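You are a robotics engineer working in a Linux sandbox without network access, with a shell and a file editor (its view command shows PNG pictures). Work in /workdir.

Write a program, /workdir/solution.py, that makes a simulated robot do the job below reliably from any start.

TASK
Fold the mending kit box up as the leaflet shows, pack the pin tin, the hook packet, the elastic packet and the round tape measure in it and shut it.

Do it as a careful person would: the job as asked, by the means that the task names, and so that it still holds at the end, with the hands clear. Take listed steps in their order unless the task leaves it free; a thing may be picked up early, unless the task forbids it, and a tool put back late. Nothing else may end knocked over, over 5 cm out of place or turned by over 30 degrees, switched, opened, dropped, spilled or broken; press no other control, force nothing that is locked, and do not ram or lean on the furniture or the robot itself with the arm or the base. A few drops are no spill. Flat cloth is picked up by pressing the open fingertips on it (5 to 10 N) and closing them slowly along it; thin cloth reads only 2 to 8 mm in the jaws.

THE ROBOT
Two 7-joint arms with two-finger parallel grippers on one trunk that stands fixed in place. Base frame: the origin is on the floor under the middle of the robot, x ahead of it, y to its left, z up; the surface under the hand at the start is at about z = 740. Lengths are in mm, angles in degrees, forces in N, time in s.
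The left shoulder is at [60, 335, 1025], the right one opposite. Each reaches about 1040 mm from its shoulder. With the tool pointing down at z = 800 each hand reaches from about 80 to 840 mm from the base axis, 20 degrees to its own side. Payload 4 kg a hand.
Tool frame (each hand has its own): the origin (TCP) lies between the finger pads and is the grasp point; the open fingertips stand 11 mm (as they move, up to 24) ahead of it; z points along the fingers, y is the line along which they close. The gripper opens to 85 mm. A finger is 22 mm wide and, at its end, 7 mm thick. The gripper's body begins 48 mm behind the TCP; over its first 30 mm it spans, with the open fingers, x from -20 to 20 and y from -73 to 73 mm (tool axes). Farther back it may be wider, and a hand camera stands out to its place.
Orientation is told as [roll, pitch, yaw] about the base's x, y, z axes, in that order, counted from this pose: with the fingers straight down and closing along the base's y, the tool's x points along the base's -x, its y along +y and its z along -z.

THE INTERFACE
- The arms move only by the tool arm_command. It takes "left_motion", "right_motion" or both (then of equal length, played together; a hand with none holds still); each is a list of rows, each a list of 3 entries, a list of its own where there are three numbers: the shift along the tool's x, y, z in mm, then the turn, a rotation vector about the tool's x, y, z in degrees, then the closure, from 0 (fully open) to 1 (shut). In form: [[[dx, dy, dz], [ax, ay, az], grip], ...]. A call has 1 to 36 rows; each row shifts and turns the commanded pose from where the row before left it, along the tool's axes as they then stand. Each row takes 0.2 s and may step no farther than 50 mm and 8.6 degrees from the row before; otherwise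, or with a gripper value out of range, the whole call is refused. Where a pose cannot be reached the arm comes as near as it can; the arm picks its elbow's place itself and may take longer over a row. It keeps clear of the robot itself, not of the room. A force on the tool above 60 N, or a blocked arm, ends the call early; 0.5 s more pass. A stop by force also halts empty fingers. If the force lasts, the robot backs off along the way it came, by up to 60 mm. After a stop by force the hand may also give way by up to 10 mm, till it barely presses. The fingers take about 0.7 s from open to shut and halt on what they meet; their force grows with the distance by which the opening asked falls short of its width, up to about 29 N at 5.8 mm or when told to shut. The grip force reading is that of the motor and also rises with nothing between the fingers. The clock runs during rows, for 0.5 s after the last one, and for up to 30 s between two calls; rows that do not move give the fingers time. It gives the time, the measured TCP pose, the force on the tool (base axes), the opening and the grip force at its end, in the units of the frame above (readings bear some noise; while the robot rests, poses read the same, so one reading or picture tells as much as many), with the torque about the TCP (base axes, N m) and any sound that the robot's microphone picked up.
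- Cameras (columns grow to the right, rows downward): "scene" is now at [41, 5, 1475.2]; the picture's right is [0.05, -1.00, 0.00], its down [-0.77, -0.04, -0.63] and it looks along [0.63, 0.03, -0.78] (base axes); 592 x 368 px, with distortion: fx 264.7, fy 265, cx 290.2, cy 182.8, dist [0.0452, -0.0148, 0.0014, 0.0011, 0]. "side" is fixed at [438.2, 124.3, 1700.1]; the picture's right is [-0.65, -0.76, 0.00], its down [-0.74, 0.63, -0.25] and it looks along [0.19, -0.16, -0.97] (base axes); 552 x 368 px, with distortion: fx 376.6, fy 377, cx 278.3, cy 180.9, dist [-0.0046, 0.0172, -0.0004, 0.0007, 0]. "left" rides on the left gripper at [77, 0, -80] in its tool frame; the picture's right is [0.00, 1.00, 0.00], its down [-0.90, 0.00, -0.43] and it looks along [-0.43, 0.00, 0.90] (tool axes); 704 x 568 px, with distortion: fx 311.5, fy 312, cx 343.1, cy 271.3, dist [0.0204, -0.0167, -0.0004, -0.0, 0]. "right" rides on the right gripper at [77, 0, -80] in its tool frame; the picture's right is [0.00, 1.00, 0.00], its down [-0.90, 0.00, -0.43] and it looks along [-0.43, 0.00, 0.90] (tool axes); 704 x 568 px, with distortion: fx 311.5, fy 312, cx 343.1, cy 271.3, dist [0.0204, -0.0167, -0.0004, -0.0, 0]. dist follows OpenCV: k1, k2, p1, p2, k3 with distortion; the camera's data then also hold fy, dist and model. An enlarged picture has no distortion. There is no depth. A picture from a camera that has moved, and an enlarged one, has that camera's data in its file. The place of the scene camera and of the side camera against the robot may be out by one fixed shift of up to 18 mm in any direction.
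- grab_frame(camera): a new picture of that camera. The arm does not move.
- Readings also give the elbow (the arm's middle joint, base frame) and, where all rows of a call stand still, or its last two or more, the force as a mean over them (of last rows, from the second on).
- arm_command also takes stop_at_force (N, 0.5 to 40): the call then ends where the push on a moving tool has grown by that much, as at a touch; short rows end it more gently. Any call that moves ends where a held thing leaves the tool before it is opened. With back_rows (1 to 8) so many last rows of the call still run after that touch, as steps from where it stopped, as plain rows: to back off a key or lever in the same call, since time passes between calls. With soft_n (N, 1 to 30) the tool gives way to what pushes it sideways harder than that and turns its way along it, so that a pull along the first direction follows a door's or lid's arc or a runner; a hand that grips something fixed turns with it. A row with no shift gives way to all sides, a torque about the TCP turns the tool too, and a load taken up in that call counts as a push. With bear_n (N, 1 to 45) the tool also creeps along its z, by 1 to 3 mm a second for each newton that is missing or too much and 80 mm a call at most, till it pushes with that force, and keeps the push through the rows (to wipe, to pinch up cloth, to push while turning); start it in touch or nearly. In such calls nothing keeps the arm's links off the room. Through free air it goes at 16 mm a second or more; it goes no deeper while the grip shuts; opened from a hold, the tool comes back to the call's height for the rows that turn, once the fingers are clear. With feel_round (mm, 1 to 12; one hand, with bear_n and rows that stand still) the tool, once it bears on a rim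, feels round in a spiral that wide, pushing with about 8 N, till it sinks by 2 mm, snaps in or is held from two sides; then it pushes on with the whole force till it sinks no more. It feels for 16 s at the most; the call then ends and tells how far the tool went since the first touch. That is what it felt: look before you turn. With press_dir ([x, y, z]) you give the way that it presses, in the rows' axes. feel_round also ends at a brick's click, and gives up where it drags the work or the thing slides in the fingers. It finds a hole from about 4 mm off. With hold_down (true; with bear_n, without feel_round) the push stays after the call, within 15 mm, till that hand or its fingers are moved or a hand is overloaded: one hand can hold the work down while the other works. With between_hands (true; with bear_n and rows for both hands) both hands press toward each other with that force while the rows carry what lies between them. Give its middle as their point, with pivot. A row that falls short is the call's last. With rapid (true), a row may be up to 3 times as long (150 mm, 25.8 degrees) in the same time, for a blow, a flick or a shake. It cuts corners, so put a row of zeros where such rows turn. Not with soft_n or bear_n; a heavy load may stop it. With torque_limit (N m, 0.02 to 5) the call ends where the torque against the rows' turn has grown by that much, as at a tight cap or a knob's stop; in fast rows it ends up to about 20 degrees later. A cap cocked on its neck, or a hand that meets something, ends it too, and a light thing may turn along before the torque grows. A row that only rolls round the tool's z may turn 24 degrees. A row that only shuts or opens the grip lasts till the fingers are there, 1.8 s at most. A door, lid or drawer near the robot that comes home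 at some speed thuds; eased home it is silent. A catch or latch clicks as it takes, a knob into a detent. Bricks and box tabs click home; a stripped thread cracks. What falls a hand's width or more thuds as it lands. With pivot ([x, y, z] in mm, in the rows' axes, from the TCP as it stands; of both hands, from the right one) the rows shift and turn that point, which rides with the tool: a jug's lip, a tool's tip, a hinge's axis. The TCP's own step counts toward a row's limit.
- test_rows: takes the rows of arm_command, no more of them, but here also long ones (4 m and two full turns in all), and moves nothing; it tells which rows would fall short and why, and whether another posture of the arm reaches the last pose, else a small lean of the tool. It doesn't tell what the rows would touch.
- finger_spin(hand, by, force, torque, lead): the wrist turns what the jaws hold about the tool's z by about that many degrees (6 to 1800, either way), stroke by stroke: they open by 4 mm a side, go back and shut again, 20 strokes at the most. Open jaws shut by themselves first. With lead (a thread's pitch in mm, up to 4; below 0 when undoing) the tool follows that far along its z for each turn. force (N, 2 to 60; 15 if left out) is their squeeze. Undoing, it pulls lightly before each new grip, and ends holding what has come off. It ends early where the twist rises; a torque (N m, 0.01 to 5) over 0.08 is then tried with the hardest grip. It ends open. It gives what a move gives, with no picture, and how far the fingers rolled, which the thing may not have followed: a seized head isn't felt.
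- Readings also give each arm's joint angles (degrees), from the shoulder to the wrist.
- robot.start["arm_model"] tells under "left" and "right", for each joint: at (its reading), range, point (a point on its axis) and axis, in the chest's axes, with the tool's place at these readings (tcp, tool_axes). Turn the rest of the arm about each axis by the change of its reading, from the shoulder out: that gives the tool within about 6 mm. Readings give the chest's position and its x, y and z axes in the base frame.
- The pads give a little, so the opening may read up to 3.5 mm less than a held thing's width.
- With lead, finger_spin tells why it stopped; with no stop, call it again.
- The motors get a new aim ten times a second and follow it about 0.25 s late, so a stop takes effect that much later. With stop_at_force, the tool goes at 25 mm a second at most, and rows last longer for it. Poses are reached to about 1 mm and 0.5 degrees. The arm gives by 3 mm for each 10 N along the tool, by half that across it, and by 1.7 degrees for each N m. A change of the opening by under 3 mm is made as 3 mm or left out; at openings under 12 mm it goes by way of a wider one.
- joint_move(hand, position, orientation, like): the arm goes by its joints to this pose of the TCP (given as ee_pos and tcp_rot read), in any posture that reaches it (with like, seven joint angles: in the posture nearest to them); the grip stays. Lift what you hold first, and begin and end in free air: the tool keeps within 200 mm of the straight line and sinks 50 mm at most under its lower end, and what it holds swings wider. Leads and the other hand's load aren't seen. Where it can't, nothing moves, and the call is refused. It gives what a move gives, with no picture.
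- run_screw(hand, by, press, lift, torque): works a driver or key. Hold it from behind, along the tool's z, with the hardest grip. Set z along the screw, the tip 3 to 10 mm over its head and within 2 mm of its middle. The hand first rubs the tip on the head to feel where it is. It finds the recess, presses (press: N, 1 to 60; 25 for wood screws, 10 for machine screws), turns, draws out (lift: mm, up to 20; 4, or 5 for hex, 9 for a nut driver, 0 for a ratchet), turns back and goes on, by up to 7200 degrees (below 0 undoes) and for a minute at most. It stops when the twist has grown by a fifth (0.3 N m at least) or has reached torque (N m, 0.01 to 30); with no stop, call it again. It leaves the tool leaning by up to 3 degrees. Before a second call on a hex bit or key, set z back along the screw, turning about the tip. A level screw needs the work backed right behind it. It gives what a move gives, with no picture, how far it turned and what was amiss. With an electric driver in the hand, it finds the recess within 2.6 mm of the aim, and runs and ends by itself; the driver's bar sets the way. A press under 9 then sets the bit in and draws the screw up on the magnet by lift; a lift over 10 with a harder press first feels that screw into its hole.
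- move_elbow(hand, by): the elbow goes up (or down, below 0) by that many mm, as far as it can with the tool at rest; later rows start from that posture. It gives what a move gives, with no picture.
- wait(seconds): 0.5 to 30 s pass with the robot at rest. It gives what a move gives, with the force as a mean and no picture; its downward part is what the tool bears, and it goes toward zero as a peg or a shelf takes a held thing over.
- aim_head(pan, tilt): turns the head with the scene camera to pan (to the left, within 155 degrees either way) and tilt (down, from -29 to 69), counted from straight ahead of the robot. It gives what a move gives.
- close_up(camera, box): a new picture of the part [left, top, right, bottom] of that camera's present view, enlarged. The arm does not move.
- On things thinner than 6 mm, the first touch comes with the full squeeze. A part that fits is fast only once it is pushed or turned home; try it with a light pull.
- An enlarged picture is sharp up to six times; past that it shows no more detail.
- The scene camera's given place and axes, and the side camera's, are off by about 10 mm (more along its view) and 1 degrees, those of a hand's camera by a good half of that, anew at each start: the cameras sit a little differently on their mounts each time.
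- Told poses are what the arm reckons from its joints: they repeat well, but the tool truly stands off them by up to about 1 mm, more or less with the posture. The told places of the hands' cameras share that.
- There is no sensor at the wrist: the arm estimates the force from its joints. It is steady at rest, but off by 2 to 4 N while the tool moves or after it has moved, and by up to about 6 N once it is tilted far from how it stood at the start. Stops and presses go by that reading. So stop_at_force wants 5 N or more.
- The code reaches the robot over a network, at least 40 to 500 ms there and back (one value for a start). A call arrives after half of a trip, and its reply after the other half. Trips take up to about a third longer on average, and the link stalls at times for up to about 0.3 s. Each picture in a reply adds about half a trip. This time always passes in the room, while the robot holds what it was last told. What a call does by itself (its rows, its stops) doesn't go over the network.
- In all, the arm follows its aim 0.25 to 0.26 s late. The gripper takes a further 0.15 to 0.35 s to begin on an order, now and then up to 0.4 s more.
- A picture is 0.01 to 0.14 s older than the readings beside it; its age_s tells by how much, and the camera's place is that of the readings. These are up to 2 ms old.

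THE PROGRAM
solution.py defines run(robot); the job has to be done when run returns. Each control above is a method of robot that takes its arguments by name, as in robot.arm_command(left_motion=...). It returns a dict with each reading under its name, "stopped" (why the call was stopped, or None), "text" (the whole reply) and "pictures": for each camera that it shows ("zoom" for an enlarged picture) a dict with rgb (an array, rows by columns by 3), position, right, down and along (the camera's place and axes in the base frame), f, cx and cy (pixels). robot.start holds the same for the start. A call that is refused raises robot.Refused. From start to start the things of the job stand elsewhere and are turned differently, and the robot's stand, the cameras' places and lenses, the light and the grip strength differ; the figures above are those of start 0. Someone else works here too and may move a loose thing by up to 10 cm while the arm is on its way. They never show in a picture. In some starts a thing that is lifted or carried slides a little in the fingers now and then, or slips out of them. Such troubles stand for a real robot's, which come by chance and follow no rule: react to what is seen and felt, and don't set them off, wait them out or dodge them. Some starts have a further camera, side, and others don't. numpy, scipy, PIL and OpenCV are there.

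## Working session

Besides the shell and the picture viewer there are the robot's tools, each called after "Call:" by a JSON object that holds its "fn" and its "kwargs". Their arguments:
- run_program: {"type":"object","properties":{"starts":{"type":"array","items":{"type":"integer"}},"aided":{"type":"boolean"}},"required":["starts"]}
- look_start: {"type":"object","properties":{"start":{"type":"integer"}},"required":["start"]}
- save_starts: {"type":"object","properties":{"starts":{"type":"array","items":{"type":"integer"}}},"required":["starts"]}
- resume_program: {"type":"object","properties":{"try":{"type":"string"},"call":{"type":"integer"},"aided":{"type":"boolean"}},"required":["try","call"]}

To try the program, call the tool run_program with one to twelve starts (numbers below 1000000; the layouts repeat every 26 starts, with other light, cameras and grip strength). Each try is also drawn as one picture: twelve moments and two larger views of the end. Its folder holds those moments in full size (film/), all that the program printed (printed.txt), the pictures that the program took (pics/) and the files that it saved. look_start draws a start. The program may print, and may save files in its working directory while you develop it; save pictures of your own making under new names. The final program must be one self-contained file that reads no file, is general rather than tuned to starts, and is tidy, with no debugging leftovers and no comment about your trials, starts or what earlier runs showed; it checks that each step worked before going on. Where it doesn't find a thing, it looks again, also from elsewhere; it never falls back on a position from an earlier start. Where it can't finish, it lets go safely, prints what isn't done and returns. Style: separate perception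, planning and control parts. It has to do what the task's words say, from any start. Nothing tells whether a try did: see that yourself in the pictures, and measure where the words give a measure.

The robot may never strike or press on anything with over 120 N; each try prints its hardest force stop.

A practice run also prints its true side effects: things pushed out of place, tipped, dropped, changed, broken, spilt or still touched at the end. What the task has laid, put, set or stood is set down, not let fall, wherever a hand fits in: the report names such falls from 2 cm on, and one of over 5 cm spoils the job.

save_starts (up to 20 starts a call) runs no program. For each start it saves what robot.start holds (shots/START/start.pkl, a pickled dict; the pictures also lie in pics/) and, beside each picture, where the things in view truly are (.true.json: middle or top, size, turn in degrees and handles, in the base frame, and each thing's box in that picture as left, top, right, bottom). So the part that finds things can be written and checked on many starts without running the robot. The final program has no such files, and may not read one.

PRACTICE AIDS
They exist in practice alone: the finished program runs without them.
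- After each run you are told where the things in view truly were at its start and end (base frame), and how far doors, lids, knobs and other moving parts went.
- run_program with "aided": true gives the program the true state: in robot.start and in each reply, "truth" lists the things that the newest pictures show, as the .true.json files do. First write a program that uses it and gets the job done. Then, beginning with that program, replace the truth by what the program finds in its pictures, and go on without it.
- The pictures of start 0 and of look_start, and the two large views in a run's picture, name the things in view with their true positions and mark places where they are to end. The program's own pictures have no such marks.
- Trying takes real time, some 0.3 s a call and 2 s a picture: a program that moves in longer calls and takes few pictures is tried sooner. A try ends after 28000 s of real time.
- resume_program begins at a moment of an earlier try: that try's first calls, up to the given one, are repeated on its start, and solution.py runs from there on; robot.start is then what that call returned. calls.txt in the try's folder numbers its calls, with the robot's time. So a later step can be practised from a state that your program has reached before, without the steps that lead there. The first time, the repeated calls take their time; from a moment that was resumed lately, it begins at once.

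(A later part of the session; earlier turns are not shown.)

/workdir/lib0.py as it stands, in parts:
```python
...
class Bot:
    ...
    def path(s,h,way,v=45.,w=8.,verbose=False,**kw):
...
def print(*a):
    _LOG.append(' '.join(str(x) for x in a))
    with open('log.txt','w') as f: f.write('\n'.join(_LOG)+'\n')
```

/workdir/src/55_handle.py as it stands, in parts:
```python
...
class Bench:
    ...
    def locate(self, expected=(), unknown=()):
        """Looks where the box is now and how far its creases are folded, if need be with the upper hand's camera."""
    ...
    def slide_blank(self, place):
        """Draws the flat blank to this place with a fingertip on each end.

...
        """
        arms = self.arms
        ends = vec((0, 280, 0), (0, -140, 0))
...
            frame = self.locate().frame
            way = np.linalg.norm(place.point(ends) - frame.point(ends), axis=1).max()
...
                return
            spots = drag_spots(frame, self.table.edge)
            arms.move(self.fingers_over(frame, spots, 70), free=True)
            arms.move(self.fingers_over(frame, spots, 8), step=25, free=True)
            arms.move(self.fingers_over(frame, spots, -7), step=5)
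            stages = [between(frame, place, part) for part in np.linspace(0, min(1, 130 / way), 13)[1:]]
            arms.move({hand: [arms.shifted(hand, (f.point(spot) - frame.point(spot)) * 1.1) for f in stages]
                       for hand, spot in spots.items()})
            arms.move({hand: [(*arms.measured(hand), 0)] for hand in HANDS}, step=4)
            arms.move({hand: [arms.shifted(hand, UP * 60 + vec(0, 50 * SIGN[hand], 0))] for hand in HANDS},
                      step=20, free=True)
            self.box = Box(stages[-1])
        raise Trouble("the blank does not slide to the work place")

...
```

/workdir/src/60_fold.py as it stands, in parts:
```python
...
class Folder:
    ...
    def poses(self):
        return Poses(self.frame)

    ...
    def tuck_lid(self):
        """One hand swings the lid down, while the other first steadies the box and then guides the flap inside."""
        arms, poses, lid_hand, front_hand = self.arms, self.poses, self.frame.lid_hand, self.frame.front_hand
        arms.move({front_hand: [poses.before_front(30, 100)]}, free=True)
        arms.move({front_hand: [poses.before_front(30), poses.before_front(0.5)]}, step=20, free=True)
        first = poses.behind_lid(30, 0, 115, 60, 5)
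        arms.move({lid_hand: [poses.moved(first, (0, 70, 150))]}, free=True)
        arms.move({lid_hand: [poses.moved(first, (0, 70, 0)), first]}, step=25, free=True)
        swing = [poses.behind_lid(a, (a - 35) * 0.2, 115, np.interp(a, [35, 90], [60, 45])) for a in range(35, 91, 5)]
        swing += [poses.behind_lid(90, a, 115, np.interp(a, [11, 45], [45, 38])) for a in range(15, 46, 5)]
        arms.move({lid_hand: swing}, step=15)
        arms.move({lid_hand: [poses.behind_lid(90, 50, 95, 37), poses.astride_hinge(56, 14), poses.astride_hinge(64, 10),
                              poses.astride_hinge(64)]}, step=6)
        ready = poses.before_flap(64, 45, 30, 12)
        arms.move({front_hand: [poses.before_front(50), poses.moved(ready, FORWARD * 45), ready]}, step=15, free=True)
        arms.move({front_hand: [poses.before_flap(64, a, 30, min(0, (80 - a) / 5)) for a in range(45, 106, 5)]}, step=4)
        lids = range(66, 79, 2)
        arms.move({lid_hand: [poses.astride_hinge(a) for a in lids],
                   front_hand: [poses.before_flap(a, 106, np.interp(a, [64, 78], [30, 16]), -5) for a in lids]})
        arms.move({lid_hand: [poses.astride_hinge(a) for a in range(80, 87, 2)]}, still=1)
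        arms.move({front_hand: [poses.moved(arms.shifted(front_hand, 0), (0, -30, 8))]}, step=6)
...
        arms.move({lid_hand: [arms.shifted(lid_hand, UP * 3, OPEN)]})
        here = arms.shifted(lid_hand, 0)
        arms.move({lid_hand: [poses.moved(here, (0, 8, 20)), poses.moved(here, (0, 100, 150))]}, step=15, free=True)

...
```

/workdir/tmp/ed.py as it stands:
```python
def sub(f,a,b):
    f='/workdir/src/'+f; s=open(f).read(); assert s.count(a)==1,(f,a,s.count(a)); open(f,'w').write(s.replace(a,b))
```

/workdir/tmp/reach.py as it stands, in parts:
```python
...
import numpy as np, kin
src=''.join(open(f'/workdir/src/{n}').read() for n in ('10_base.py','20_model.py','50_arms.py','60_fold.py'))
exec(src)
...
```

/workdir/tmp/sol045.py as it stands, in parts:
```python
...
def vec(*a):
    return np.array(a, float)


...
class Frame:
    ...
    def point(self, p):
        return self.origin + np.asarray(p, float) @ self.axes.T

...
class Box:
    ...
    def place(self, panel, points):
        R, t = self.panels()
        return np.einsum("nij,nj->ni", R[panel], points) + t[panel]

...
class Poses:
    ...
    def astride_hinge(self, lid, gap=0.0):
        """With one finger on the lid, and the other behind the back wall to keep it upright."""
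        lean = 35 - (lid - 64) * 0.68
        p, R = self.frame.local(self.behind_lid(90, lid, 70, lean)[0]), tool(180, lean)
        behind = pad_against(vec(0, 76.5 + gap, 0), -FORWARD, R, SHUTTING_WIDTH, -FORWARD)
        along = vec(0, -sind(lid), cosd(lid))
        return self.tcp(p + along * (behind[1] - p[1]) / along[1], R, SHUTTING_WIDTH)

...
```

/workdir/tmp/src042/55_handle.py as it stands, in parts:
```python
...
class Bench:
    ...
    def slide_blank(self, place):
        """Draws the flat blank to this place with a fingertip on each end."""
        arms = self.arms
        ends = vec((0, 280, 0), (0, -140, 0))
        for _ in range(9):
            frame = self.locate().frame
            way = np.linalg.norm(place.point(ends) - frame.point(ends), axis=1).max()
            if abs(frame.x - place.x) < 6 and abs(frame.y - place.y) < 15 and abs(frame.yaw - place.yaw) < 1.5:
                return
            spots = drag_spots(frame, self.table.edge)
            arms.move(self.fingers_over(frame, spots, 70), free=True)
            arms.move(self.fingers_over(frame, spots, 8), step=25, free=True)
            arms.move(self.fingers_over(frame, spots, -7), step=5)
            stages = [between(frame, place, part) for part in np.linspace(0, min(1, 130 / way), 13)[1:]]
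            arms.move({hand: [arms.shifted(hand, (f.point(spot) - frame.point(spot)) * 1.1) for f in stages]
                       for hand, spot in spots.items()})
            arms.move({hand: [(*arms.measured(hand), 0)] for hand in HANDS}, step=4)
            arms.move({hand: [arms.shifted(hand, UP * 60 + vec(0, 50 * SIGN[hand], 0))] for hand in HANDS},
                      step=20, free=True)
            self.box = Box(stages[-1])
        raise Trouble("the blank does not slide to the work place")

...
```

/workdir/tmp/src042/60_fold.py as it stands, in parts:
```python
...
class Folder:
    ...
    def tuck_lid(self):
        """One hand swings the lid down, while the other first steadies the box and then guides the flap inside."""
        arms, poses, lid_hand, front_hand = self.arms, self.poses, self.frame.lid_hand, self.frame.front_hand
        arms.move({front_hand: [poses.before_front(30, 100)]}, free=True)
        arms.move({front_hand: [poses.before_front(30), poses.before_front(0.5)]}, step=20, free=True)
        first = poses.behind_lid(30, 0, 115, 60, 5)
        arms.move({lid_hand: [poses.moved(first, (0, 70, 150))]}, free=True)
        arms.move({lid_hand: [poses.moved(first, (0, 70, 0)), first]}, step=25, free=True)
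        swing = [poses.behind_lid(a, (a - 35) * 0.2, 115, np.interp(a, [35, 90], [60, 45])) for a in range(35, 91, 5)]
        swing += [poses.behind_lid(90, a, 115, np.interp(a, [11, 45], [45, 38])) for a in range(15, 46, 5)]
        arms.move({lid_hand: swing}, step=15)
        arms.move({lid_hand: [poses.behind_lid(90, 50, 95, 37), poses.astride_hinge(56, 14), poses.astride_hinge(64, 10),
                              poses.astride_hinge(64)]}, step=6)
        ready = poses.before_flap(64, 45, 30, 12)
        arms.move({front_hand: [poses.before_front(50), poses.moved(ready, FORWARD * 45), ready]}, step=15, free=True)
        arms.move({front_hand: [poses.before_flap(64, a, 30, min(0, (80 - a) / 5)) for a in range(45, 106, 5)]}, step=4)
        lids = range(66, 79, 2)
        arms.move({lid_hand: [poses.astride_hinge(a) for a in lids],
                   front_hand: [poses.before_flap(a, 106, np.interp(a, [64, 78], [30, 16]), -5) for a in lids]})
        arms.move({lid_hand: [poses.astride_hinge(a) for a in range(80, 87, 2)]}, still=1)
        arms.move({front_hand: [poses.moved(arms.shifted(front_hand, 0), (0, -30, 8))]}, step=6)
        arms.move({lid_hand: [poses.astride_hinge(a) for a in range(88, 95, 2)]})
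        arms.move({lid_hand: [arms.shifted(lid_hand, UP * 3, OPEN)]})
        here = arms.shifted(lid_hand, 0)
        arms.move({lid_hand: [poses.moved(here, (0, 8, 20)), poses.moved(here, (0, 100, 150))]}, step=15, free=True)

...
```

```bash
cd /workdir && diff -rq src tmp/src042; python3 - <<'E'
import sys; sys.path.insert(0,'tmp')
from ed import sub
sub('55_handle.py','''        """Draws the flat blank to this place with a fingertip on each end."""
        arms = self.arms
        ends = vec((0, 280, 0), (0, -140, 0))
        for _ in range(9):
            frame = self.locate().frame
            way = np.linalg.norm(place.point(ends) - frame.point(ends), axis=1).max()
            if abs(frame.x - place.x) < 6 and abs(frame.y - place.y) < 15 and abs(frame.yaw - place.yaw) < 1.5:
                return
''','''        """Draws the flat blank to this place with a fingertip on each end.

        The card follows small turns poorly, so the fit that is asked for eases after the first few strokes.
        """
        arms = self.arms
        ends = vec((0, 280, 0), (0, -140, 0))
        for stroke in range(9):
            frame = self.locate().frame
            way = np.linalg.norm(place.point(ends) - frame.point(ends), axis=1).max()
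            off = np.abs((frame.x - place.x, frame.y - place.y, frame.yaw - place.yaw))
            if np.all(off < vec(6, 15, 1.5) + vec(1, 1, 0.4) * max(0, stroke - 3)):
                return
''')
sub('60_fold.py','''[poses.astride_hinge(a) for a in range(88, 95, 2)]''','''[poses.astride_hinge(a) for a in (88, 90)]''')
E
./final.sh; diff tmp/sol042.py solution.py; cp solution.py tmp/sol045.py
python3 -c "
for l in (0,1,2,4,6,9,11,14,17,19,3,25): print(l, [s for s in range(7000+l*400,7000+l*400+26) if s%26==l])"
```

```text
1161c1161,1164
<         """Draws the flat blank to this place with a fingertip on each end."""
---
>         """Draws the flat blank to this place with a fingertip on each end.
> 
>         The card follows small turns poorly, so the fit that is asked for eases after the first few strokes.
>         """
1164c1167
<         for _ in range(9):
---
>         for stroke in range(9):
1167c1170,1171
<             if abs(frame.x - place.x) < 6 and abs(frame.y - place.y) < 15 and abs(frame.yaw - place.yaw) < 1.5:
---
>             off = np.abs((frame.x - place.x, frame.y - place.y, frame.yaw - place.yaw))
>             if np.all(off < vec(6, 15, 1.5) + vec(1, 1, 0.4) * max(0, stroke - 3)):
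1576c1580
<         arms.move({lid_hand: [poses.astride_hinge(a) for a in range(88, 95, 2)]})
---
>         arms.move({lid_hand: [poses.astride_hinge(a) for a in (88, 90)]})
0 [7020]
1 [7411]
2 [7802]
4 [8610]
6 [9418]
9 [10617]
11 [11425]
14 [12624]
17 [13823]
19 [14605]
3 [8219]
25 [17003]
```

Call:
{"fn": "run_program", "kwargs": {"starts": [7020,7411,7802,8219,8610,9418,9419,10617,11425,12624,13823,13824], "aided": false}}

```text
start 7020: the program ran to its end; ended at 894 s after 467 calls; force stops 0; side effects: none; picture: runs/045_start7020/film.png
truly, at the start (base frame, mm): mending kit box middle [584.0, -12.0, 741.0], turned 17.0 degrees; pin tin middle [550.0, -272.0, 749.0], turned 139.0 degrees; mending kit box inside top [583.0, -10.0, 743.0], turned 17.0 degrees; hook packet middle [702.0, -293.0, 749.0], turned -131.0 degrees; elastic packet middle [616.0, 345.0, 749.0], turned 161.0 degrees; round tape measure middle [753.0, 196.0, 749.0], turned -124.0 degrees; mending kit box lid middle [525.0, 177.0, 741.0], turned to -0.0 degrees (shut 90.0, open 0.0); mending kit box back wall middle [554.0, 85.0, 741.0], turned to -0.0 degrees (shut 90.0, open 0.0); mending kit box left lid wing middle [428.0, 150.0, 741.0], turned to 0.0 degrees (shut 90.0, open 0.0); mending kit box lid flap middle [498.0, 264.0, 741.0], turned to 0.0 degrees (shut 90.0, open 0.0); mending kit box right lid wing middle [621.0, 209.0, 741.0], turned to 0.0 degrees (shut 90.0, open 0.0); mending kit box left back ear middle [448.0, 51.0, 741.0], turned to 0.0 degrees (shut 90.0, open 0.0); mending kit box right back ear middle [660.0, 117.0, 741.0], turned to 0.0 degrees (shut 90.0, open 0.0); mending kit box left side middle [478.0, -45.0, 741.0],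 turned to 0.0 degrees (shut 90.0, open 0.0); mending kit box right side middle [690.0, 21.0, 741.0], turned to 0.0 degrees (shut 90.0, open 0.0); mending kit box left front ear middle [508.0, -143.0, 741.0], turned to -0.0 degrees (shut 90.0, open 0.0)
truly, at the end (base frame, mm): mending kit box middle [553.0, -46.0, 741.0], turned -2.0 degrees; pin tin middle [519.0, -5.0, 752.0], turned 126.0 degrees; mending kit box inside top [553.0, -45.0, 743.0], turned -2.0 degrees; hook packet middle [515.0, -70.0, 752.0], turned 177.0 degrees; round tape measure middle [585.0, -12.0, 752.0], turned -69.0 degrees; mending kit box left front ear middle [493.0, -117.0, 766.0], turned to 89.6 degrees (shut 90.0, open 0.0); mending kit box wall top middle [550.0, -120.0, 790.0], turned to 92.8 degrees (shut 90.0, open 0.0); mending kit box front wall middle [549.0, -123.0, 766.0], turned to 89.4 degrees (shut 90.0, open 0.0)
truly, parts that move: mending kit box lid turns from 90 (shut) to 0 (open) degrees: -0 at the start, -0.5 to 93.6 on the way, 93.6 at the end; mending kit box back wall turns from 90 (shut) to 0 (open) degrees: -0 at the start, -0.2 to 90.5 on the way, 87.3 at the end; mending kit box left lid wing turns from 90 (shut) to 0 (open) degrees: 0 at the start, 0 to 157.7 on the way, 91.2 at the end; mending kit box lid flap turns from 90 (shut) to 0 (open) degrees: 0 at the start, 0 to 104.4 on the way, 86.1 at the end; mending kit box right lid wing turns from 90 (shut) to 0 (open) degrees: 0 at the start, 0 to 157.5 on the way, 91.5 at the end; mending kit box left back ear turns from 90 (shut) to 0 (open) degrees: 0 at the start, -77.1 to 149.3 on the way, 89.5 at the end; mending kit box right back ear turns from 90 (shut) to 0 (open) degrees: 0 at the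 start, -78.1 to 151.7 on the way, 89.4 at the end; mending kit box left side turns from 90 (shut) to 0 (open) degrees: 0 at the start, 0 to 160.6 on the way, 90.7 at the end
The box is folded, packed and shut.

start 7411: the program ran to its end; ended at 827 s after 408 calls; force stops 0; side effects: none; picture: runs/045_start7411/film.png
truly, at the start (base frame, mm): mending kit box middle [617.0, -52.0, 741.0], turned -21.0 degrees; pin tin middle [711.0, -424.0, 749.0], turned 163.0 degrees; mending kit box inside top [618.0, -51.0, 743.0], turned -21.0 degrees; hook packet middle [617.0, -340.0, 749.0], turned -67.0 degrees; elastic packet middle [664.0, 423.0, 749.0], turned 170.0 degrees; round tape measure middle [516.0, 314.0, 749.0], turned 159.0 degrees; mending kit box left lid wing middle [594.0, 171.0, 741.0], turned to 0.0 degrees (shut 90.0, open 0.0); mending kit box left back ear middle [549.0, 81.0, 741.0], turned to 0.0 degrees (shut 90.0, open 0.0); mending kit box left front ear middle [477.0, -108.0, 741.0], turned to -0.0 degrees (shut 90.0, open 0.0); mending kit box inner wall middle [561.0, -199.0, 741.0], turned to 0.0 degrees (shut 90.0, open 0.0); mending kit box lid middle [687.0, 132.0, 741.0], turned to 0.0 degrees (shut 90.0, open 0.0); mending kit box wall top middle [571.0, -173.0, 741.0], turned to -0.0 degrees (shut 90.0, open 0.0); mending kit box lid flap middle [720.0, 217.0, 741.0], turned to 0.0 degrees (shut 90.0, open 0.0); mending kit box front wall middle [581.0, -147.0, 741.0], turned to -0.0 degrees (shut 90.0, open 0.0); mending kit box left side middle [513.0, -13.0, 741.0], turned to 0.0 degrees (shut 90.0, open 0.0); mending kit box back wall middle [653.0, 42.0, 741.0], turned to -0.0 degrees (shut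 90.0, open 0.0)
truly, at the end (base frame, mm): mending kit box middle [550.0, -61.0, 741.0], turned -1.0 degrees; pin tin middle [514.0, -23.0, 752.0], turned 178.0 degrees; mending kit box inside top [550.0, -60.0, 743.0], turned -1.0 degrees; hook packet middle [512.0, -86.0, 752.0], turned 180.0 degrees; round tape measure middle [580.0, -25.0, 752.0], turned 145.0 degrees; mending kit box left front ear middle [492.0, -134.0, 766.0], turned to 89.6 degrees (shut 90.0, open 0.0); mending kit box wall top middle [549.0, -135.0, 790.0], turned to 92.7 degrees (shut 90.0, open 0.0); mending kit box front wall middle [549.0, -138.0, 766.0], turned to 89.4 degrees (shut 90.0, open 0.0); mending kit box inner wall middle [549.0, -131.0, 766.0], turned to 86.5 degrees (shut 90.0, open 0.0); mending kit box lid flap middle [550.0, -127.0, 768.0], turned to 86.3 degrees (shut 90.0, open 0.0)
truly, parts that move: mending kit box left lid wing turns from 90 (shut) to 0 (open) degrees: 0 at the start, 0 to 157.4 on the way, 91.3 at the end; mending kit box left back ear turns from 90 (shut) to 0 (open) degrees: 0 at the start, -77.2 to 151 on the way, 89.4 at the end; mending kit box left front ear turns from 90 (shut) to 0 (open) degrees: -0 at the start, -77.2 to 154 on the way, 89.6 at the end; mending kit box inner wall turns from 90 (shut) to 0 (open) degrees: 0 at the start, 0 to 109.6 on the way, 86.5 at the end; mending kit box lid turns from 90 (shut) to 0 (open) degrees: 0 at the start, -0.5 to 93.4 on the way, 93.4 at the end; mending kit box wall top turns from 90 (shut) to 0 (open) degrees: -0 at the start, -0.8 to 98.4 on the way, 92.7 at the end; mending kit box lid flap turns from 90 (shut) to 0 (open) degrees: 0 at the start, 0 to 105 on the way, 86.3 at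 the end; mending kit box front wall turns from 90 (shut) to 0 (open) degrees: -0 at the start, -0 to 90.5 on the way, 89.4 at the end
The box is folded, packed and shut.

start 7802: the program ran to its end; ended at 795 s after 386 calls; force stops 0; side effects: none; picture: runs/045_start7802/film.png
truly, at the start (base frame, mm): mending kit box middle [486.0, 184.0, 741.0], turned -168.0 degrees; pin tin middle [477.0, -202.0, 749.0], turned 44.0 degrees; mending kit box inside top [486.0, 183.0, 743.0], turned -168.0 degrees; hook packet middle [391.0, -173.0, 749.0], turned 32.0 degrees; elastic packet middle [479.0, 552.0, 749.0], turned -17.0 degrees; round tape measure middle [509.0, 468.0, 749.0], turned -111.0 degrees; mending kit box right lid wing middle [427.0, -32.0, 741.0], turned to 0.0 degrees (shut 90.0, open 0.0); mending kit box right back ear middle [397.0, 63.0, 741.0], turned to 0.0 degrees (shut 90.0, open 0.0); mending kit box inner wall middle [454.0, 338.0, 741.0], turned to 0.0 degrees (shut 90.0, open 0.0); mending kit box lid middle [525.0, -9.0, 741.0], turned to 0.0 degrees (shut 90.0, open 0.0); mending kit box wall top middle [460.0, 311.0, 741.0], turned to -0.0 degrees (shut 90.0, open 0.0); mending kit box back wall middle [506.0, 85.0, 741.0], turned to -0.0 degrees (shut 90.0, open 0.0); mending kit box right side middle [377.0, 162.0, 741.0], turned to 0.0 degrees (shut 90.0, open 0.0); mending kit box left front ear middle [574.0, 307.0, 741.0], turned to -0.0 degrees (shut 90.0, open 0.0); mending kit box lid flap middle [543.0, -99.0, 741.0], turned to 0.0 degrees (shut 90.0, open 0.0); mending kit box front wall middle [465.0, 284.0, 741.0], turned to -0.0 degrees (shut 90.0, open 0.0)
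truly, at the end (base frame, mm): mending kit box middle [507.0, 53.0, 741.0], turned 180.0 degrees; pin tin middle [472.0, 17.0, 752.0], turned 43.0 degrees; hook packet middle [468.0, 79.0, 752.0], turned 0.0 degrees; elastic packet middle [542.0, 77.0, 752.0], turned -1.0 degrees; round tape measure middle [538.0, 16.0, 752.0], turned -127.0 degrees; mending kit box wall top middle [507.0, 127.0, 790.0], turned to 92.9 degrees (shut 90.0, open 0.0); mending kit box right front ear middle [450.0, 127.0, 766.0], turned to 89.6 degrees (shut 90.0, open 0.0); mending kit box front wall middle [507.0, 130.0, 766.0], turned to 89.4 degrees (shut 90.0, open 0.0); mending kit box inner wall middle [507.0, 123.0, 766.0], turned to 86.3 degrees (shut 90.0, open 0.0); mending kit box lid flap middle [507.0, 118.0, 769.0], turned to 86.5 degrees (shut 90.0, open 0.0)
truly, parts that move: mending kit box right lid wing turns from 90 (shut) to 0 (open) degrees: 0 at the start, 0 to 158 on the way, 91.3 at the end; mending kit box right back ear turns from 90 (shut) to 0 (open) degrees: 0 at the start, -78.1 to 150.8 on the way, 89.4 at the end; mending kit box inner wall turns from 90 (shut) to 0 (open) degrees: 0 at the start, 0 to 109.8 on the way, 86.3 at the end; mending kit box lid turns from 90 (shut) to 0 (open) degrees: 0 at the start, -0.5 to 93.1 on the way, 93.1 at the end; mending kit box wall top turns from 90 (shut) to 0 (open) degrees: -0 at the start, -0.6 to 98.4 on the way, 92.9 at the end; mending kit box back wall turns from 90 (shut) to 0 (open) degrees: -0 at the start, -0.8 to 90.5 on the way, 87.4 at the end; mending kit box right side turns from 90 (shut) to 0 (open) degrees: 0 at the start, 0 to 160.9 on the way, 90.1 at the end; mending kit box left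 front ear turns from 90 (shut) to 0 (open) degrees: -0 at the start, -77.7 to 152.8 on the way, 89.6 at the end
The box is folded, packed and shut.

start 8219: the program ran to its end; ended at 823 s after 395 calls; force stops 0; side effects: none; picture: runs/045_start8219/film.png
truly, at the start (base frame, mm): mending kit box middle [538.0, -55.0, 741.0], turned -16.0 degrees; pin tin middle [467.0, -328.0, 749.0], turned -101.0 degrees; mending kit box inside top [539.0, -53.0, 743.0], turned -16.0 degrees; hook packet middle [446.0, -484.0, 749.0], turned -32.0 degrees; elastic packet middle [411.0, 231.0, 749.0], turned 18.0 degrees; round tape measure middle [447.0, 329.0, 749.0], turned 24.0 degrees; mending kit box left lid wing middle [498.0, 166.0, 741.0], turned to 0.0 degrees (shut 90.0, open 0.0); mending kit box lid middle [593.0, 135.0, 741.0], turned to 0.0 degrees (shut 90.0, open 0.0); mending kit box lid flap middle [619.0, 223.0, 741.0], turned to 0.0 degrees (shut 90.0, open 0.0); mending kit box inner wall middle [494.0, -205.0, 741.0], turned to 0.0 degrees (shut 90.0, open 0.0); mending kit box left back ear middle [460.0, 73.0, 741.0], turned to 0.0 degrees (shut 90.0, open 0.0); mending kit box wall top middle [502.0, -179.0, 741.0], turned to -0.0 degrees (shut 90.0, open 0.0); mending kit box back wall middle [567.0, 43.0, 741.0], turned to -0.0 degrees (shut 90.0, open 0.0); mending kit box front wall middle [510.0, -152.0, 741.0], turned to -0.0 degrees (shut 90.0, open 0.0); mending kit box left front ear middle [403.0, -122.0, 741.0], turned to -0.0 degrees (shut 90.0, open 0.0); mending kit box right lid wing middle [691.0, 110.0, 741.0], turned to 0.0 degrees (shut 90.0, open 0.0)
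truly, at the end (base frame, mm): mending kit box middle [536.0, -48.0, 741.0], turned -1.0 degrees; pin tin middle [502.0, -9.0, 752.0], turned -86.0 degrees; mending kit box inside top [536.0, -46.0, 743.0], turned -1.0 degrees; hook packet middle [499.0, -73.0, 752.0], turned 179.0 degrees; elastic packet middle [571.0, -73.0, 752.0], turned 179.0 degrees; round tape measure middle [568.0, -12.0, 752.0], turned 8.0 degrees; mending kit box left front ear middle [478.0, -120.0, 766.0], turned to 89.6 degrees (shut 90.0, open 0.0); mending kit box wall top middle [535.0, -121.0, 790.0], turned to 92.5 degrees (shut 90.0, open 0.0); mending kit box front wall middle [535.0, -125.0, 766.0], turned to 89.4 degrees (shut 90.0, open 0.0)
truly, parts that move: mending kit box left lid wing turns from 90 (shut) to 0 (open) degrees: 0 at the start, 0 to 156.4 on the way, 90.7 at the end; mending kit box lid turns from 90 (shut) to 0 (open) degrees: 0 at the start, -0.5 to 93.7 on the way, 93.7 at the end; mending kit box lid flap turns from 90 (shut) to 0 (open) degrees: 0 at the start, 0 to 102.1 on the way, 86 at the end; mending kit box inner wall turns from 90 (shut) to 0 (open) degrees: 0 at the start, 0 to 109.6 on the way, 86.6 at the end; mending kit box left back ear turns from 90 (shut) to 0 (open) degrees: 0 at the start, -76.6 to 151.6 on the way, 89.4 at the end; mending kit box wall top turns from 90 (shut) to 0 (open) degrees: -0 at the start, -0.1 to 98.3 on the way, 92.5 at the end; mending kit box back wall turns from 90 (shut) to 0 (open) degrees: -0 at the start, -0.5 to 90.5 on the way, 87.3 at the end; mending kit box front wall turns from 90 (shut) to 0 (open) degrees: -0 at the start, -0 to 90.5 on the way, 89.4 at the end
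The box is folded, packed and shut.

start 8610: the program ran to its end; ended at 777 s after 395 calls; force stops 0; side effects: none; picture: runs/045_start8610/film.png
truly, at the start (base frame, mm): mending kit box middle [566.0, 155.0, 741.0], turned -180.0 degrees; pin tin middle [696.0, -175.0, 749.0], turned -166.0 degrees; mending kit box inside top [566.0, 153.0, 743.0], turned -180.0 degrees; hook packet middle [717.0, -265.0, 749.0], turned 105.0 degrees; elastic packet middle [620.0, 424.0, 749.0], turned 35.0 degrees; round tape measure middle [584.0, 538.0, 749.0], turned 101.0 degrees; mending kit box inner wall middle [565.0, 311.0, 741.0], turned to 0.0 degrees (shut 90.0, open 0.0); mending kit box wall top middle [565.0, 284.0, 741.0], turned to -0.0 degrees (shut 90.0, open 0.0); mending kit box front wall middle [566.0, 256.0, 741.0], turned to -0.0 degrees (shut 90.0, open 0.0); mending kit box right front ear middle [455.0, 256.0, 741.0], turned to -0.0 degrees (shut 90.0, open 0.0); mending kit box left front ear middle [677.0, 258.0, 741.0], turned to -0.0 degrees (shut 90.0, open 0.0); mending kit box right lid wing middle [467.0, -46.0, 741.0], turned to 0.0 degrees (shut 90.0, open 0.0); mending kit box right side middle [455.0, 154.0, 741.0], turned to -0.0 degrees (shut 90.0, open 0.0); mending kit box lid middle [568.0, -42.0, 741.0], turned to 0.0 degrees (shut 90.0, open 0.0); mending kit box lid flap middle [569.0, -134.0, 741.0], turned to 0.0 degrees (shut 90.0, open 0.0); mending kit box right back ear middle [456.0, 53.0, 741.0], turned to 0.0 degrees (shut 90.0, open 0.0)
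truly, at the end (base frame, mm): mending kit box middle [550.0, 59.0, 741.0], turned -179.0 degrees; pin tin middle [515.0, 19.0, 752.0], turned -87.0 degrees; mending kit box inside top [550.0, 57.0, 743.0], turned -179.0 degrees; hook packet middle [511.0, 82.0, 752.0], turned 1.0 degrees; round tape measure middle [582.0, 22.0, 752.0], turned 87.0 degrees; mending kit box right front ear middle [492.0, 132.0, 766.0], turned to 89.6 degrees (shut 90.0, open 0.0); mending kit box wall top middle [549.0, 132.0, 791.0], turned to 89.7 degrees (shut 90.0, open 0.0); mending kit box front wall middle [549.0, 136.0, 766.0], turned to 89.4 degrees (shut 90.0, open 0.0); mending kit box inner wall middle [549.0, 129.0, 766.0], turned to 89.5 degrees (shut 90.0, open 0.0); mending kit box lid flap middle [549.0, 124.0, 768.0], turned to 86.2 degrees (shut 90.0, open 0.0)
truly, parts that move: mending kit box inner wall turns from 90 (shut) to 0 (open) degrees: 0 at the start, 0 to 109.5 on the way, 89.5 at the end; mending kit box wall top turns from 90 (shut) to 0 (open) degrees: -0 at the start, -0.6 to 98.4 on the way, 89.7 at the end; mending kit box front wall turns from 90 (shut) to 0 (open) degrees: -0 at the start, -0 to 90.5 on the way, 89.4 at the end; mending kit box right front ear turns from 90 (shut) to 0 (open) degrees: -0 at the start, -77.6 to 154.1 on the way, 89.6 at the end; mending kit box left front ear turns from 90 (shut) to 0 (open) degrees: -0 at the start, -77.7 to 152.6 on the way, 89.6 at the end; mending kit box right lid wing turns from 90 (shut) to 0 (open) degrees: 0 at the start, 0 to 158.3 on the way, 91.4 at the end; mending kit box right side turns from 90 (shut) to 0 (open) degrees: -0 at the start, -0 to 160.8 on the way, 89.4 at the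 end; mending kit box lid turns from 90 (shut) to 0 (open) degrees: 0 at the start, -0.5 to 93.4 on the way, 93.4 at the end
The box is folded, packed and shut.

start 9418: the program ran to its end; ended at 923 s after 401 calls; force stops 0; side effects: none; picture: runs/045_start9418/film.png
truly, at the start (base frame, mm): mending kit box middle [631.0, -171.0, 741.0], turned -4.0 degrees; pin tin middle [506.0, -395.0, 749.0], turned -82.0 degrees; mending kit box inside top [631.0, -169.0, 743.0], turned -4.0 degrees; hook packet middle [601.0, -462.0, 749.0], turned 117.0 degrees; elastic packet middle [451.0, 77.0, 749.0], turned 169.0 degrees; round tape measure middle [575.0, 248.0, 749.0], turned 78.0 degrees; mending kit box left lid wing middle [544.0, 36.0, 742.0], turned to 0.0 degrees (shut 90.0, open 0.0); mending kit box lid flap middle [650.0, 117.0, 742.0], turned to -0.0 degrees (shut 90.0, open 0.0); mending kit box lid middle [644.0, 26.0, 742.0], turned to 0.0 degrees (shut 90.0, open 0.0); mending kit box left front ear middle [513.0, -266.0, 741.0], turned to 0.0 degrees (shut 90.0, open 0.0); mending kit box left back ear middle [527.0, -63.0, 741.0], turned to 0.0 degrees (shut 90.0, open 0.0); mending kit box inner wall middle [621.0, -327.0, 742.0], turned to -0.0 degrees (shut 90.0, open 0.0); mending kit box wall top middle [622.0, -300.0, 742.0], turned to -0.0 degrees (shut 90.0, open 0.0); mending kit box back wall middle [638.0, -70.0, 741.0], turned to -0.0 degrees (shut 90.0, open 0.0); mending kit box front wall middle [624.0, -272.0, 742.0], turned to 0.0 degrees (shut 90.0, open 0.0); mending kit box right lid wing middle [745.0, 22.0, 742.0], turned to 0.0 degrees (shut 90.0, open 0.0)
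truly, at the end (base frame, mm): mending kit box middle [550.0, -56.0, 741.0], turned -1.0 degrees; pin tin middle [516.0, -20.0, 752.0], turned -67.0 degrees; mending kit box inside top [550.0, -54.0, 743.0], turned -1.0 degrees; hook packet middle [510.0, -81.0, 752.0], turned -1.0 degrees; elastic packet middle [584.0, -82.0, 752.0], turned 179.0 degrees; round tape measure middle [583.0, -21.0, 752.0], turned 62.0 degrees; mending kit box left front ear middle [492.0, -129.0, 766.0], turned to 89.6 degrees (shut 90.0, open 0.0); mending kit box wall top middle [549.0, -130.0, 790.0], turned to 92.8 degrees (shut 90.0, open 0.0); mending kit box front wall middle [549.0, -133.0, 766.0], turned to 89.4 degrees (shut 90.0, open 0.0); mending kit box inner wall middle [549.0, -126.0, 766.0], turned to 86.4 degrees (shut 90.0, open 0.0); mending kit box lid flap middle [549.0, -121.0, 768.0], turned to 86.3 degrees (shut 90.0, open 0.0)
truly, parts that move: mending kit box left lid wing turns from 90 (shut) to 0 (open) degrees: 0 at the start, 0 to 158.2 on the way, 91.8 at the end; mending kit box lid flap turns from 90 (shut) to 0 (open) degrees: -0 at the start, -0 to 103.6 on the way, 86.3 at the end; mending kit box lid turns from 90 (shut) to 0 (open) degrees: 0 at the start, -0.5 to 93.3 on the way, 93.3 at the end; mending kit box left front ear turns from 90 (shut) to 0 (open) degrees: 0 at the start, -77.2 to 154.2 on the way, 89.6 at the end; mending kit box left back ear turns from 90 (shut) to 0 (open) degrees: 0 at the start, -77.2 to 150.9 on the way, 89.4 at the end; mending kit box inner wall turns from 90 (shut) to 0 (open) degrees: -0 at the start, -0 to 108.5 on the way, 86.4 at the end; mending kit box wall top turns from 90 (shut) to 0 (open) degrees: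 -0 at the start, -0.5 to 98.4 on the way, 92.8 at the end; mending kit box back wall turns from 90 (shut) to 0 (open) degrees: -0 at the start, -0.7 to 90.5 on the way, 87.3 at the end
The box is folded, packed and shut.

start 9419: the program ran to its end; ended at 1002 s after 438 calls; force stops 0; side effects: none; picture: runs/045_start9419/film.png
truly, at the start (base frame, mm): mending kit box middle [589.0, 69.0, 741.0], turned -142.0 degrees; pin tin middle [776.0, -447.0, 749.0], turned -173.0 degrees; mending kit box inside top [591.0, 68.0, 743.0], turned -142.0 degrees; hook packet middle [852.0, -282.0, 749.0], turned 168.0 degrees; elastic packet middle [501.0, 393.0, 749.0], turned 150.0 degrees; round tape measure middle [785.0, 262.0, 749.0], turned 60.0 degrees; mending kit box wall top middle [509.0, 171.0, 741.0], turned to -0.0 degrees (shut 90.0, open 0.0); mending kit box inner wall middle [492.0, 192.0, 741.0], turned to 0.0 degrees (shut 90.0, open 0.0); mending kit box front wall middle [527.0, 149.0, 741.0], turned to -0.0 degrees (shut 90.0, open 0.0); mending kit box left front ear middle [613.0, 218.0, 741.0], turned to -0.0 degrees (shut 90.0, open 0.0); mending kit box right front ear middle [439.0, 81.0, 741.0], turned to -0.0 degrees (shut 90.0, open 0.0); mending kit box left side middle [677.0, 138.0, 741.0], turned to 0.0 degrees (shut 90.0, open 0.0); mending kit box right side middle [502.0, 0.0, 741.0], turned to 0.0 degrees (shut 90.0, open 0.0); mending kit box right back ear middle [565.0, -79.0, 741.0], turned to 0.0 degrees (shut 90.0, open 0.0); mending kit box back wall middle [652.0, -10.0, 741.0], turned to -0.0 degrees (shut 90.0, open 0.0); mending kit box right lid wing middle [635.0, -150.0, 741.0],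 turned to 0.0 degrees (shut 90.0, open 0.0)
truly, at the end (base frame, mm): mending kit box middle [557.0, 40.0, 741.0], turned 179.0 degrees; pin tin middle [521.0, 0.0, 752.0], turned -158.0 degrees; mending kit box inside top [557.0, 38.0, 743.0], turned 179.0 degrees; hook packet middle [521.0, 65.0, 752.0], turned 0.0 degrees; elastic packet middle [593.0, 64.0, 752.0], turned 179.0 degrees; round tape measure middle [588.0, 4.0, 752.0], turned 44.0 degrees; mending kit box right front ear middle [501.0, 114.0, 766.0], turned to 89.6 degrees (shut 90.0, open 0.0); mending kit box wall top middle [558.0, 113.0, 790.0], turned to 92.0 degrees (shut 90.0, open 0.0)
truly, parts that move: mending kit box wall top turns from 90 (shut) to 0 (open) degrees: -0 at the start, -0.9 to 98.3 on the way, 92 at the end; mending kit box inner wall turns from 90 (shut) to 0 (open) degrees: 0 at the start, 0 to 109.2 on the way, 87.1 at the end; mending kit box front wall turns from 90 (shut) to 0 (open) degrees: -0 at the start, -0 to 90.5 on the way, 89.4 at the end; mending kit box left front ear turns from 90 (shut) to 0 (open) degrees: -0 at the start, -78 to 153.2 on the way, 89.6 at the end; mending kit box right front ear turns from 90 (shut) to 0 (open) degrees: -0 at the start, -77.8 to 153.8 on the way, 89.6 at the end; mending kit box left side turns from 90 (shut) to 0 (open) degrees: 0 at the start, 0 to 160.7 on the way, 90 at the end; mending kit box right side turns from 90 (shut) to 0 (open) degrees: 0 at the start, 0 to 160.7 on the way, 90.6 at the end; mending kit box right back ear turns from 90 (shut) to 0 (open) degrees: 0 at the start, -77.7 to 154.1 on the way, 89.5 at the end
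The box is folded, packed and shut.

start 10617: the program ran to its end; ended at 749 s after 371 calls; force stops 0; side effects: none; picture: runs/045_start10617/film.png
truly, at the start (base frame, mm): mending kit box middle [635.0, -80.0, 741.0], turned 8.0 degrees; pin tin middle [566.0, -427.0, 749.0], turned 24.0 degrees; mending kit box inside top [634.0, -79.0, 743.0], turned 8.0 degrees; hook packet middle [663.0, -427.0, 749.0], turned 63.0 degrees; elastic packet middle [637.0, 421.0, 749.0], turned 148.0 degrees; round tape measure middle [868.0, 250.0, 749.0], turned 24.0 degrees; mending kit box left front ear middle [540.0, -198.0, 741.0], turned to -0.0 degrees (shut 90.0, open 0.0); mending kit box left lid wing middle [506.0, 103.0, 741.0], turned to 0.0 degrees (shut 90.0, open 0.0); mending kit box lid middle [606.0, 115.0, 741.0], turned to 0.0 degrees (shut 90.0, open 0.0); mending kit box left side middle [525.0, -97.0, 741.0], turned to 0.0 degrees (shut 90.0, open 0.0); mending kit box lid flap middle [593.0, 205.0, 741.0], turned to 0.0 degrees (shut 90.0, open 0.0); mending kit box wall top middle [653.0, -208.0, 741.0], turned to -0.0 degrees (shut 90.0, open 0.0); mending kit box front wall middle [649.0, -181.0, 741.0], turned to -0.0 degrees (shut 90.0, open 0.0); mending kit box left back ear middle [510.0, 3.0, 741.0], turned to 0.0 degrees (shut 90.0, open 0.0); mending kit box inner wall middle [657.0, -235.0, 741.0], turned to 0.0 degrees (shut 90.0, open 0.0); mending kit box back wall middle [620.0, 20.0, 741.0], turned to -0.0 degrees (shut 90.0, open 0.0)
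truly, at the end (base frame, mm): mending kit box middle [577.0, -46.0, 741.0], turned -1.0 degrees; pin tin middle [542.0, -8.0, 752.0], turned 40.0 degrees; mending kit box inside top [577.0, -44.0, 743.0], turned -1.0 degrees; hook packet middle [538.0, -71.0, 752.0], turned 0.0 degrees; elastic packet middle [612.0, -71.0, 752.0], turned 180.0 degrees; round tape measure middle [607.0, -9.0, 752.0], turned 8.0 degrees; mending kit box left front ear middle [519.0, -119.0, 766.0], turned to 89.6 degrees (shut 90.0, open 0.0); mending kit box wall top middle [576.0, -119.0, 790.0], turned to 92.3 degrees (shut 90.0, open 0.0)
truly, parts that move: mending kit box left front ear turns from 90 (shut) to 0 (open) degrees: -0 at the start, -77.4 to 154.2 on the way, 89.6 at the end; mending kit box left lid wing turns from 90 (shut) to 0 (open) degrees: 0 at the start, 0 to 156.2 on the way, 90.1 at the end; mending kit box lid turns from 90 (shut) to 0 (open) degrees: 0 at the start, -0.5 to 93.5 on the way, 93.5 at the end; mending kit box left side turns from 90 (shut) to 0 (open) degrees: 0 at the start, 0 to 160.6 on the way, 90.6 at the end; mending kit box lid flap turns from 90 (shut) to 0 (open) degrees: 0 at the start, 0 to 100.6 on the way, 86.2 at the end; mending kit box wall top turns from 90 (shut) to 0 (open) degrees: -0 at the start, -0.1 to 98.5 on the way, 92.3 at the end; mending kit box front wall turns from 90 (shut) to 0 (open) degrees: -0 at the start, -0 to 90.5 on the way, 89.4 at the end; mending kit box left back ear turns from 90 (shut) to 0 (open) degrees: 0 at the start, -77.3 to 151.4 on the way, 89.5 at the end
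The box is folded, packed and shut.

start 11425: the program ran to its end; ended at 789 s after 390 calls; force stops 0; side effects: none; picture: runs/045_start11425/film.png
truly, at the start (base frame, mm): mending kit box middle [573.0, -63.0, 741.0], turned 31.0 degrees; pin tin middle [522.0, -297.0, 749.0], turned 115.0 degrees; mending kit box inside top [572.0, -61.0, 743.0], turned 31.0 degrees; hook packet middle [733.0, -288.0, 749.0], turned 138.0 degrees; elastic packet middle [473.0, 438.0, 749.0], turned -67.0 degrees; round tape measure middle [656.0, 226.0, 749.0], turned -57.0 degrees; mending kit box right lid wing middle [556.0, 161.0, 741.0], turned to 0.0 degrees (shut 90.0, open 0.0); mending kit box lid flap middle [424.0, 185.0, 741.0], turned to 0.0 degrees (shut 90.0, open 0.0); mending kit box lid middle [471.0, 106.0, 741.0], turned to -0.0 degrees (shut 90.0, open 0.0); mending kit box right back ear middle [616.0, 81.0, 741.0], turned to 0.0 degrees (shut 90.0, open 0.0); mending kit box back wall middle [520.0, 24.0, 741.0], turned to -0.0 degrees (shut 90.0, open 0.0); mending kit box left lid wing middle [383.0, 57.0, 741.0], turned to 0.0 degrees (shut 90.0, open 0.0); mending kit box left front ear middle [530.0, -208.0, 741.0], turned to -0.0 degrees (shut 90.0, open 0.0); mending kit box left side middle [477.0, -120.0, 741.0], turned to 0.0 degrees (shut 90.0, open 0.0); mending kit box left back ear middle [426.0, -34.0, 741.0], turned to 0.0 degrees (shut 90.0, open 0.0); mending kit box right side middle [668.0, -6.0, 741.0], turned to 0.0 degrees (shut 90.0, open 0.0)
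truly, at the end (base frame, mm): mending kit box middle [503.0, -58.0, 741.0], turned 2.0 degrees; pin tin middle [463.0, -22.0, 752.0], turned 132.0 degrees; mending kit box inside top [503.0, -56.0, 743.0], turned 2.0 degrees; hook packet middle [465.0, -85.0, 752.0], turned 2.0 degrees; elastic packet middle [537.0, -82.0, 752.0], turned 1.0 degrees; round tape measure middle [531.0, -19.0, 752.0], turned -70.0 degrees; mending kit box wall top middle [505.0, -131.0, 790.0], turned to 92.9 degrees (shut 90.0, open 0.0); mending kit box left front ear middle [447.0, -133.0, 766.0], turned to 89.6 degrees (shut 90.0, open 0.0); mending kit box front wall middle [505.0, -135.0, 766.0], turned to 89.4 degrees (shut 90.0, open 0.0); mending kit box inner wall middle [505.0, -128.0, 766.0], turned to 86.2 degrees (shut 90.0, open 0.0); mending kit box lid flap middle [504.0, -123.0, 768.0], turned to 86.3 degrees (shut 90.0, open 0.0); mending kit box right front ear middle [562.0, -130.0, 766.0], turned to 89.6 degrees (shut 90.0, open 0.0)
truly, parts that move: mending kit box right lid wing turns from 90 (shut) to 0 (open) degrees: 0 at the start, 0 to 161.5 on the way, 93 at the end; mending kit box lid flap turns from 90 (shut) to 0 (open) degrees: 0 at the start, 0 to 104.1 on the way, 86.3 at the end; mending kit box lid turns from 90 (shut) to 0 (open) degrees: -0 at the start, -0.5 to 93.4 on the way, 93.4 at the end; mending kit box right back ear turns from 90 (shut) to 0 (open) degrees: 0 at the start, -77.9 to 149.8 on the way, 89.4 at the end; mending kit box back wall turns from 90 (shut) to 0 (open) degrees: -0 at the start, -0.7 to 90.5 on the way, 87.5 at the end; mending kit box left lid wing turns from 90 (shut) to 0 (open) degrees: 0 at the start,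 0 to 157.9 on the way, 91.2 at the end; mending kit box left front ear turns from 90 (shut) to 0 (open) degrees: -0 at the start, -77.4 to 153.8 on the way, 89.6 at the end; mending kit box left side turns from 90 (shut) to 0 (open) degrees: 0 at the start, 0 to 160.8 on the way, 89.8 at the end
The box is folded, packed and shut.

start 12624: the program ran to its end; ended at 971 s after 432 calls; force stops 0; side effects: none; picture: runs/045_start12624/film.png
truly, at the start (base frame, mm): mending kit box middle [621.0, 58.0, 741.0], turned 166.0 degrees; pin tin middle [609.0, -307.0, 749.0], turned 61.0 degrees; mending kit box inside top [620.0, 56.0, 743.0], turned 166.0 degrees; hook packet middle [735.0, -240.0, 749.0], turned 128.0 degrees; elastic packet middle [791.0, 282.0, 749.0], turned -34.0 degrees; round tape measure middle [644.0, 375.0, 749.0], turned -56.0 degrees; mending kit box lid flap middle [552.0, -223.0, 741.0], turned to 0.0 degrees (shut 90.0, open 0.0); mending kit box right lid wing middle [475.0, -113.0, 741.0], turned to 0.0 degrees (shut 90.0, open 0.0); mending kit box lid middle [574.0, -134.0, 741.0], turned to -0.0 degrees (shut 90.0, open 0.0); mending kit box right front ear middle [537.0, 184.0, 741.0], turned to -0.0 degrees (shut 90.0, open 0.0); mending kit box left lid wing middle [671.0, -161.0, 741.0], turned to 0.0 degrees (shut 90.0, open 0.0); mending kit box back wall middle [596.0, -41.0, 741.0], turned to -0.0 degrees (shut 90.0, open 0.0); mending kit box right back ear middle [489.0, -14.0, 741.0], turned to 0.0 degrees (shut 90.0, open 0.0); mending kit box right side middle [513.0, 84.0, 741.0], turned to -0.0 degrees (shut 90.0, open 0.0); mending kit box inner wall middle [658.0, 210.0, 741.0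], turned to 0.0 degrees (shut 90.0, open 0.0); mending kit box wall top middle [651.0, 183.0, 741.0], turned to -0.0 degrees (shut 90.0, open 0.0)
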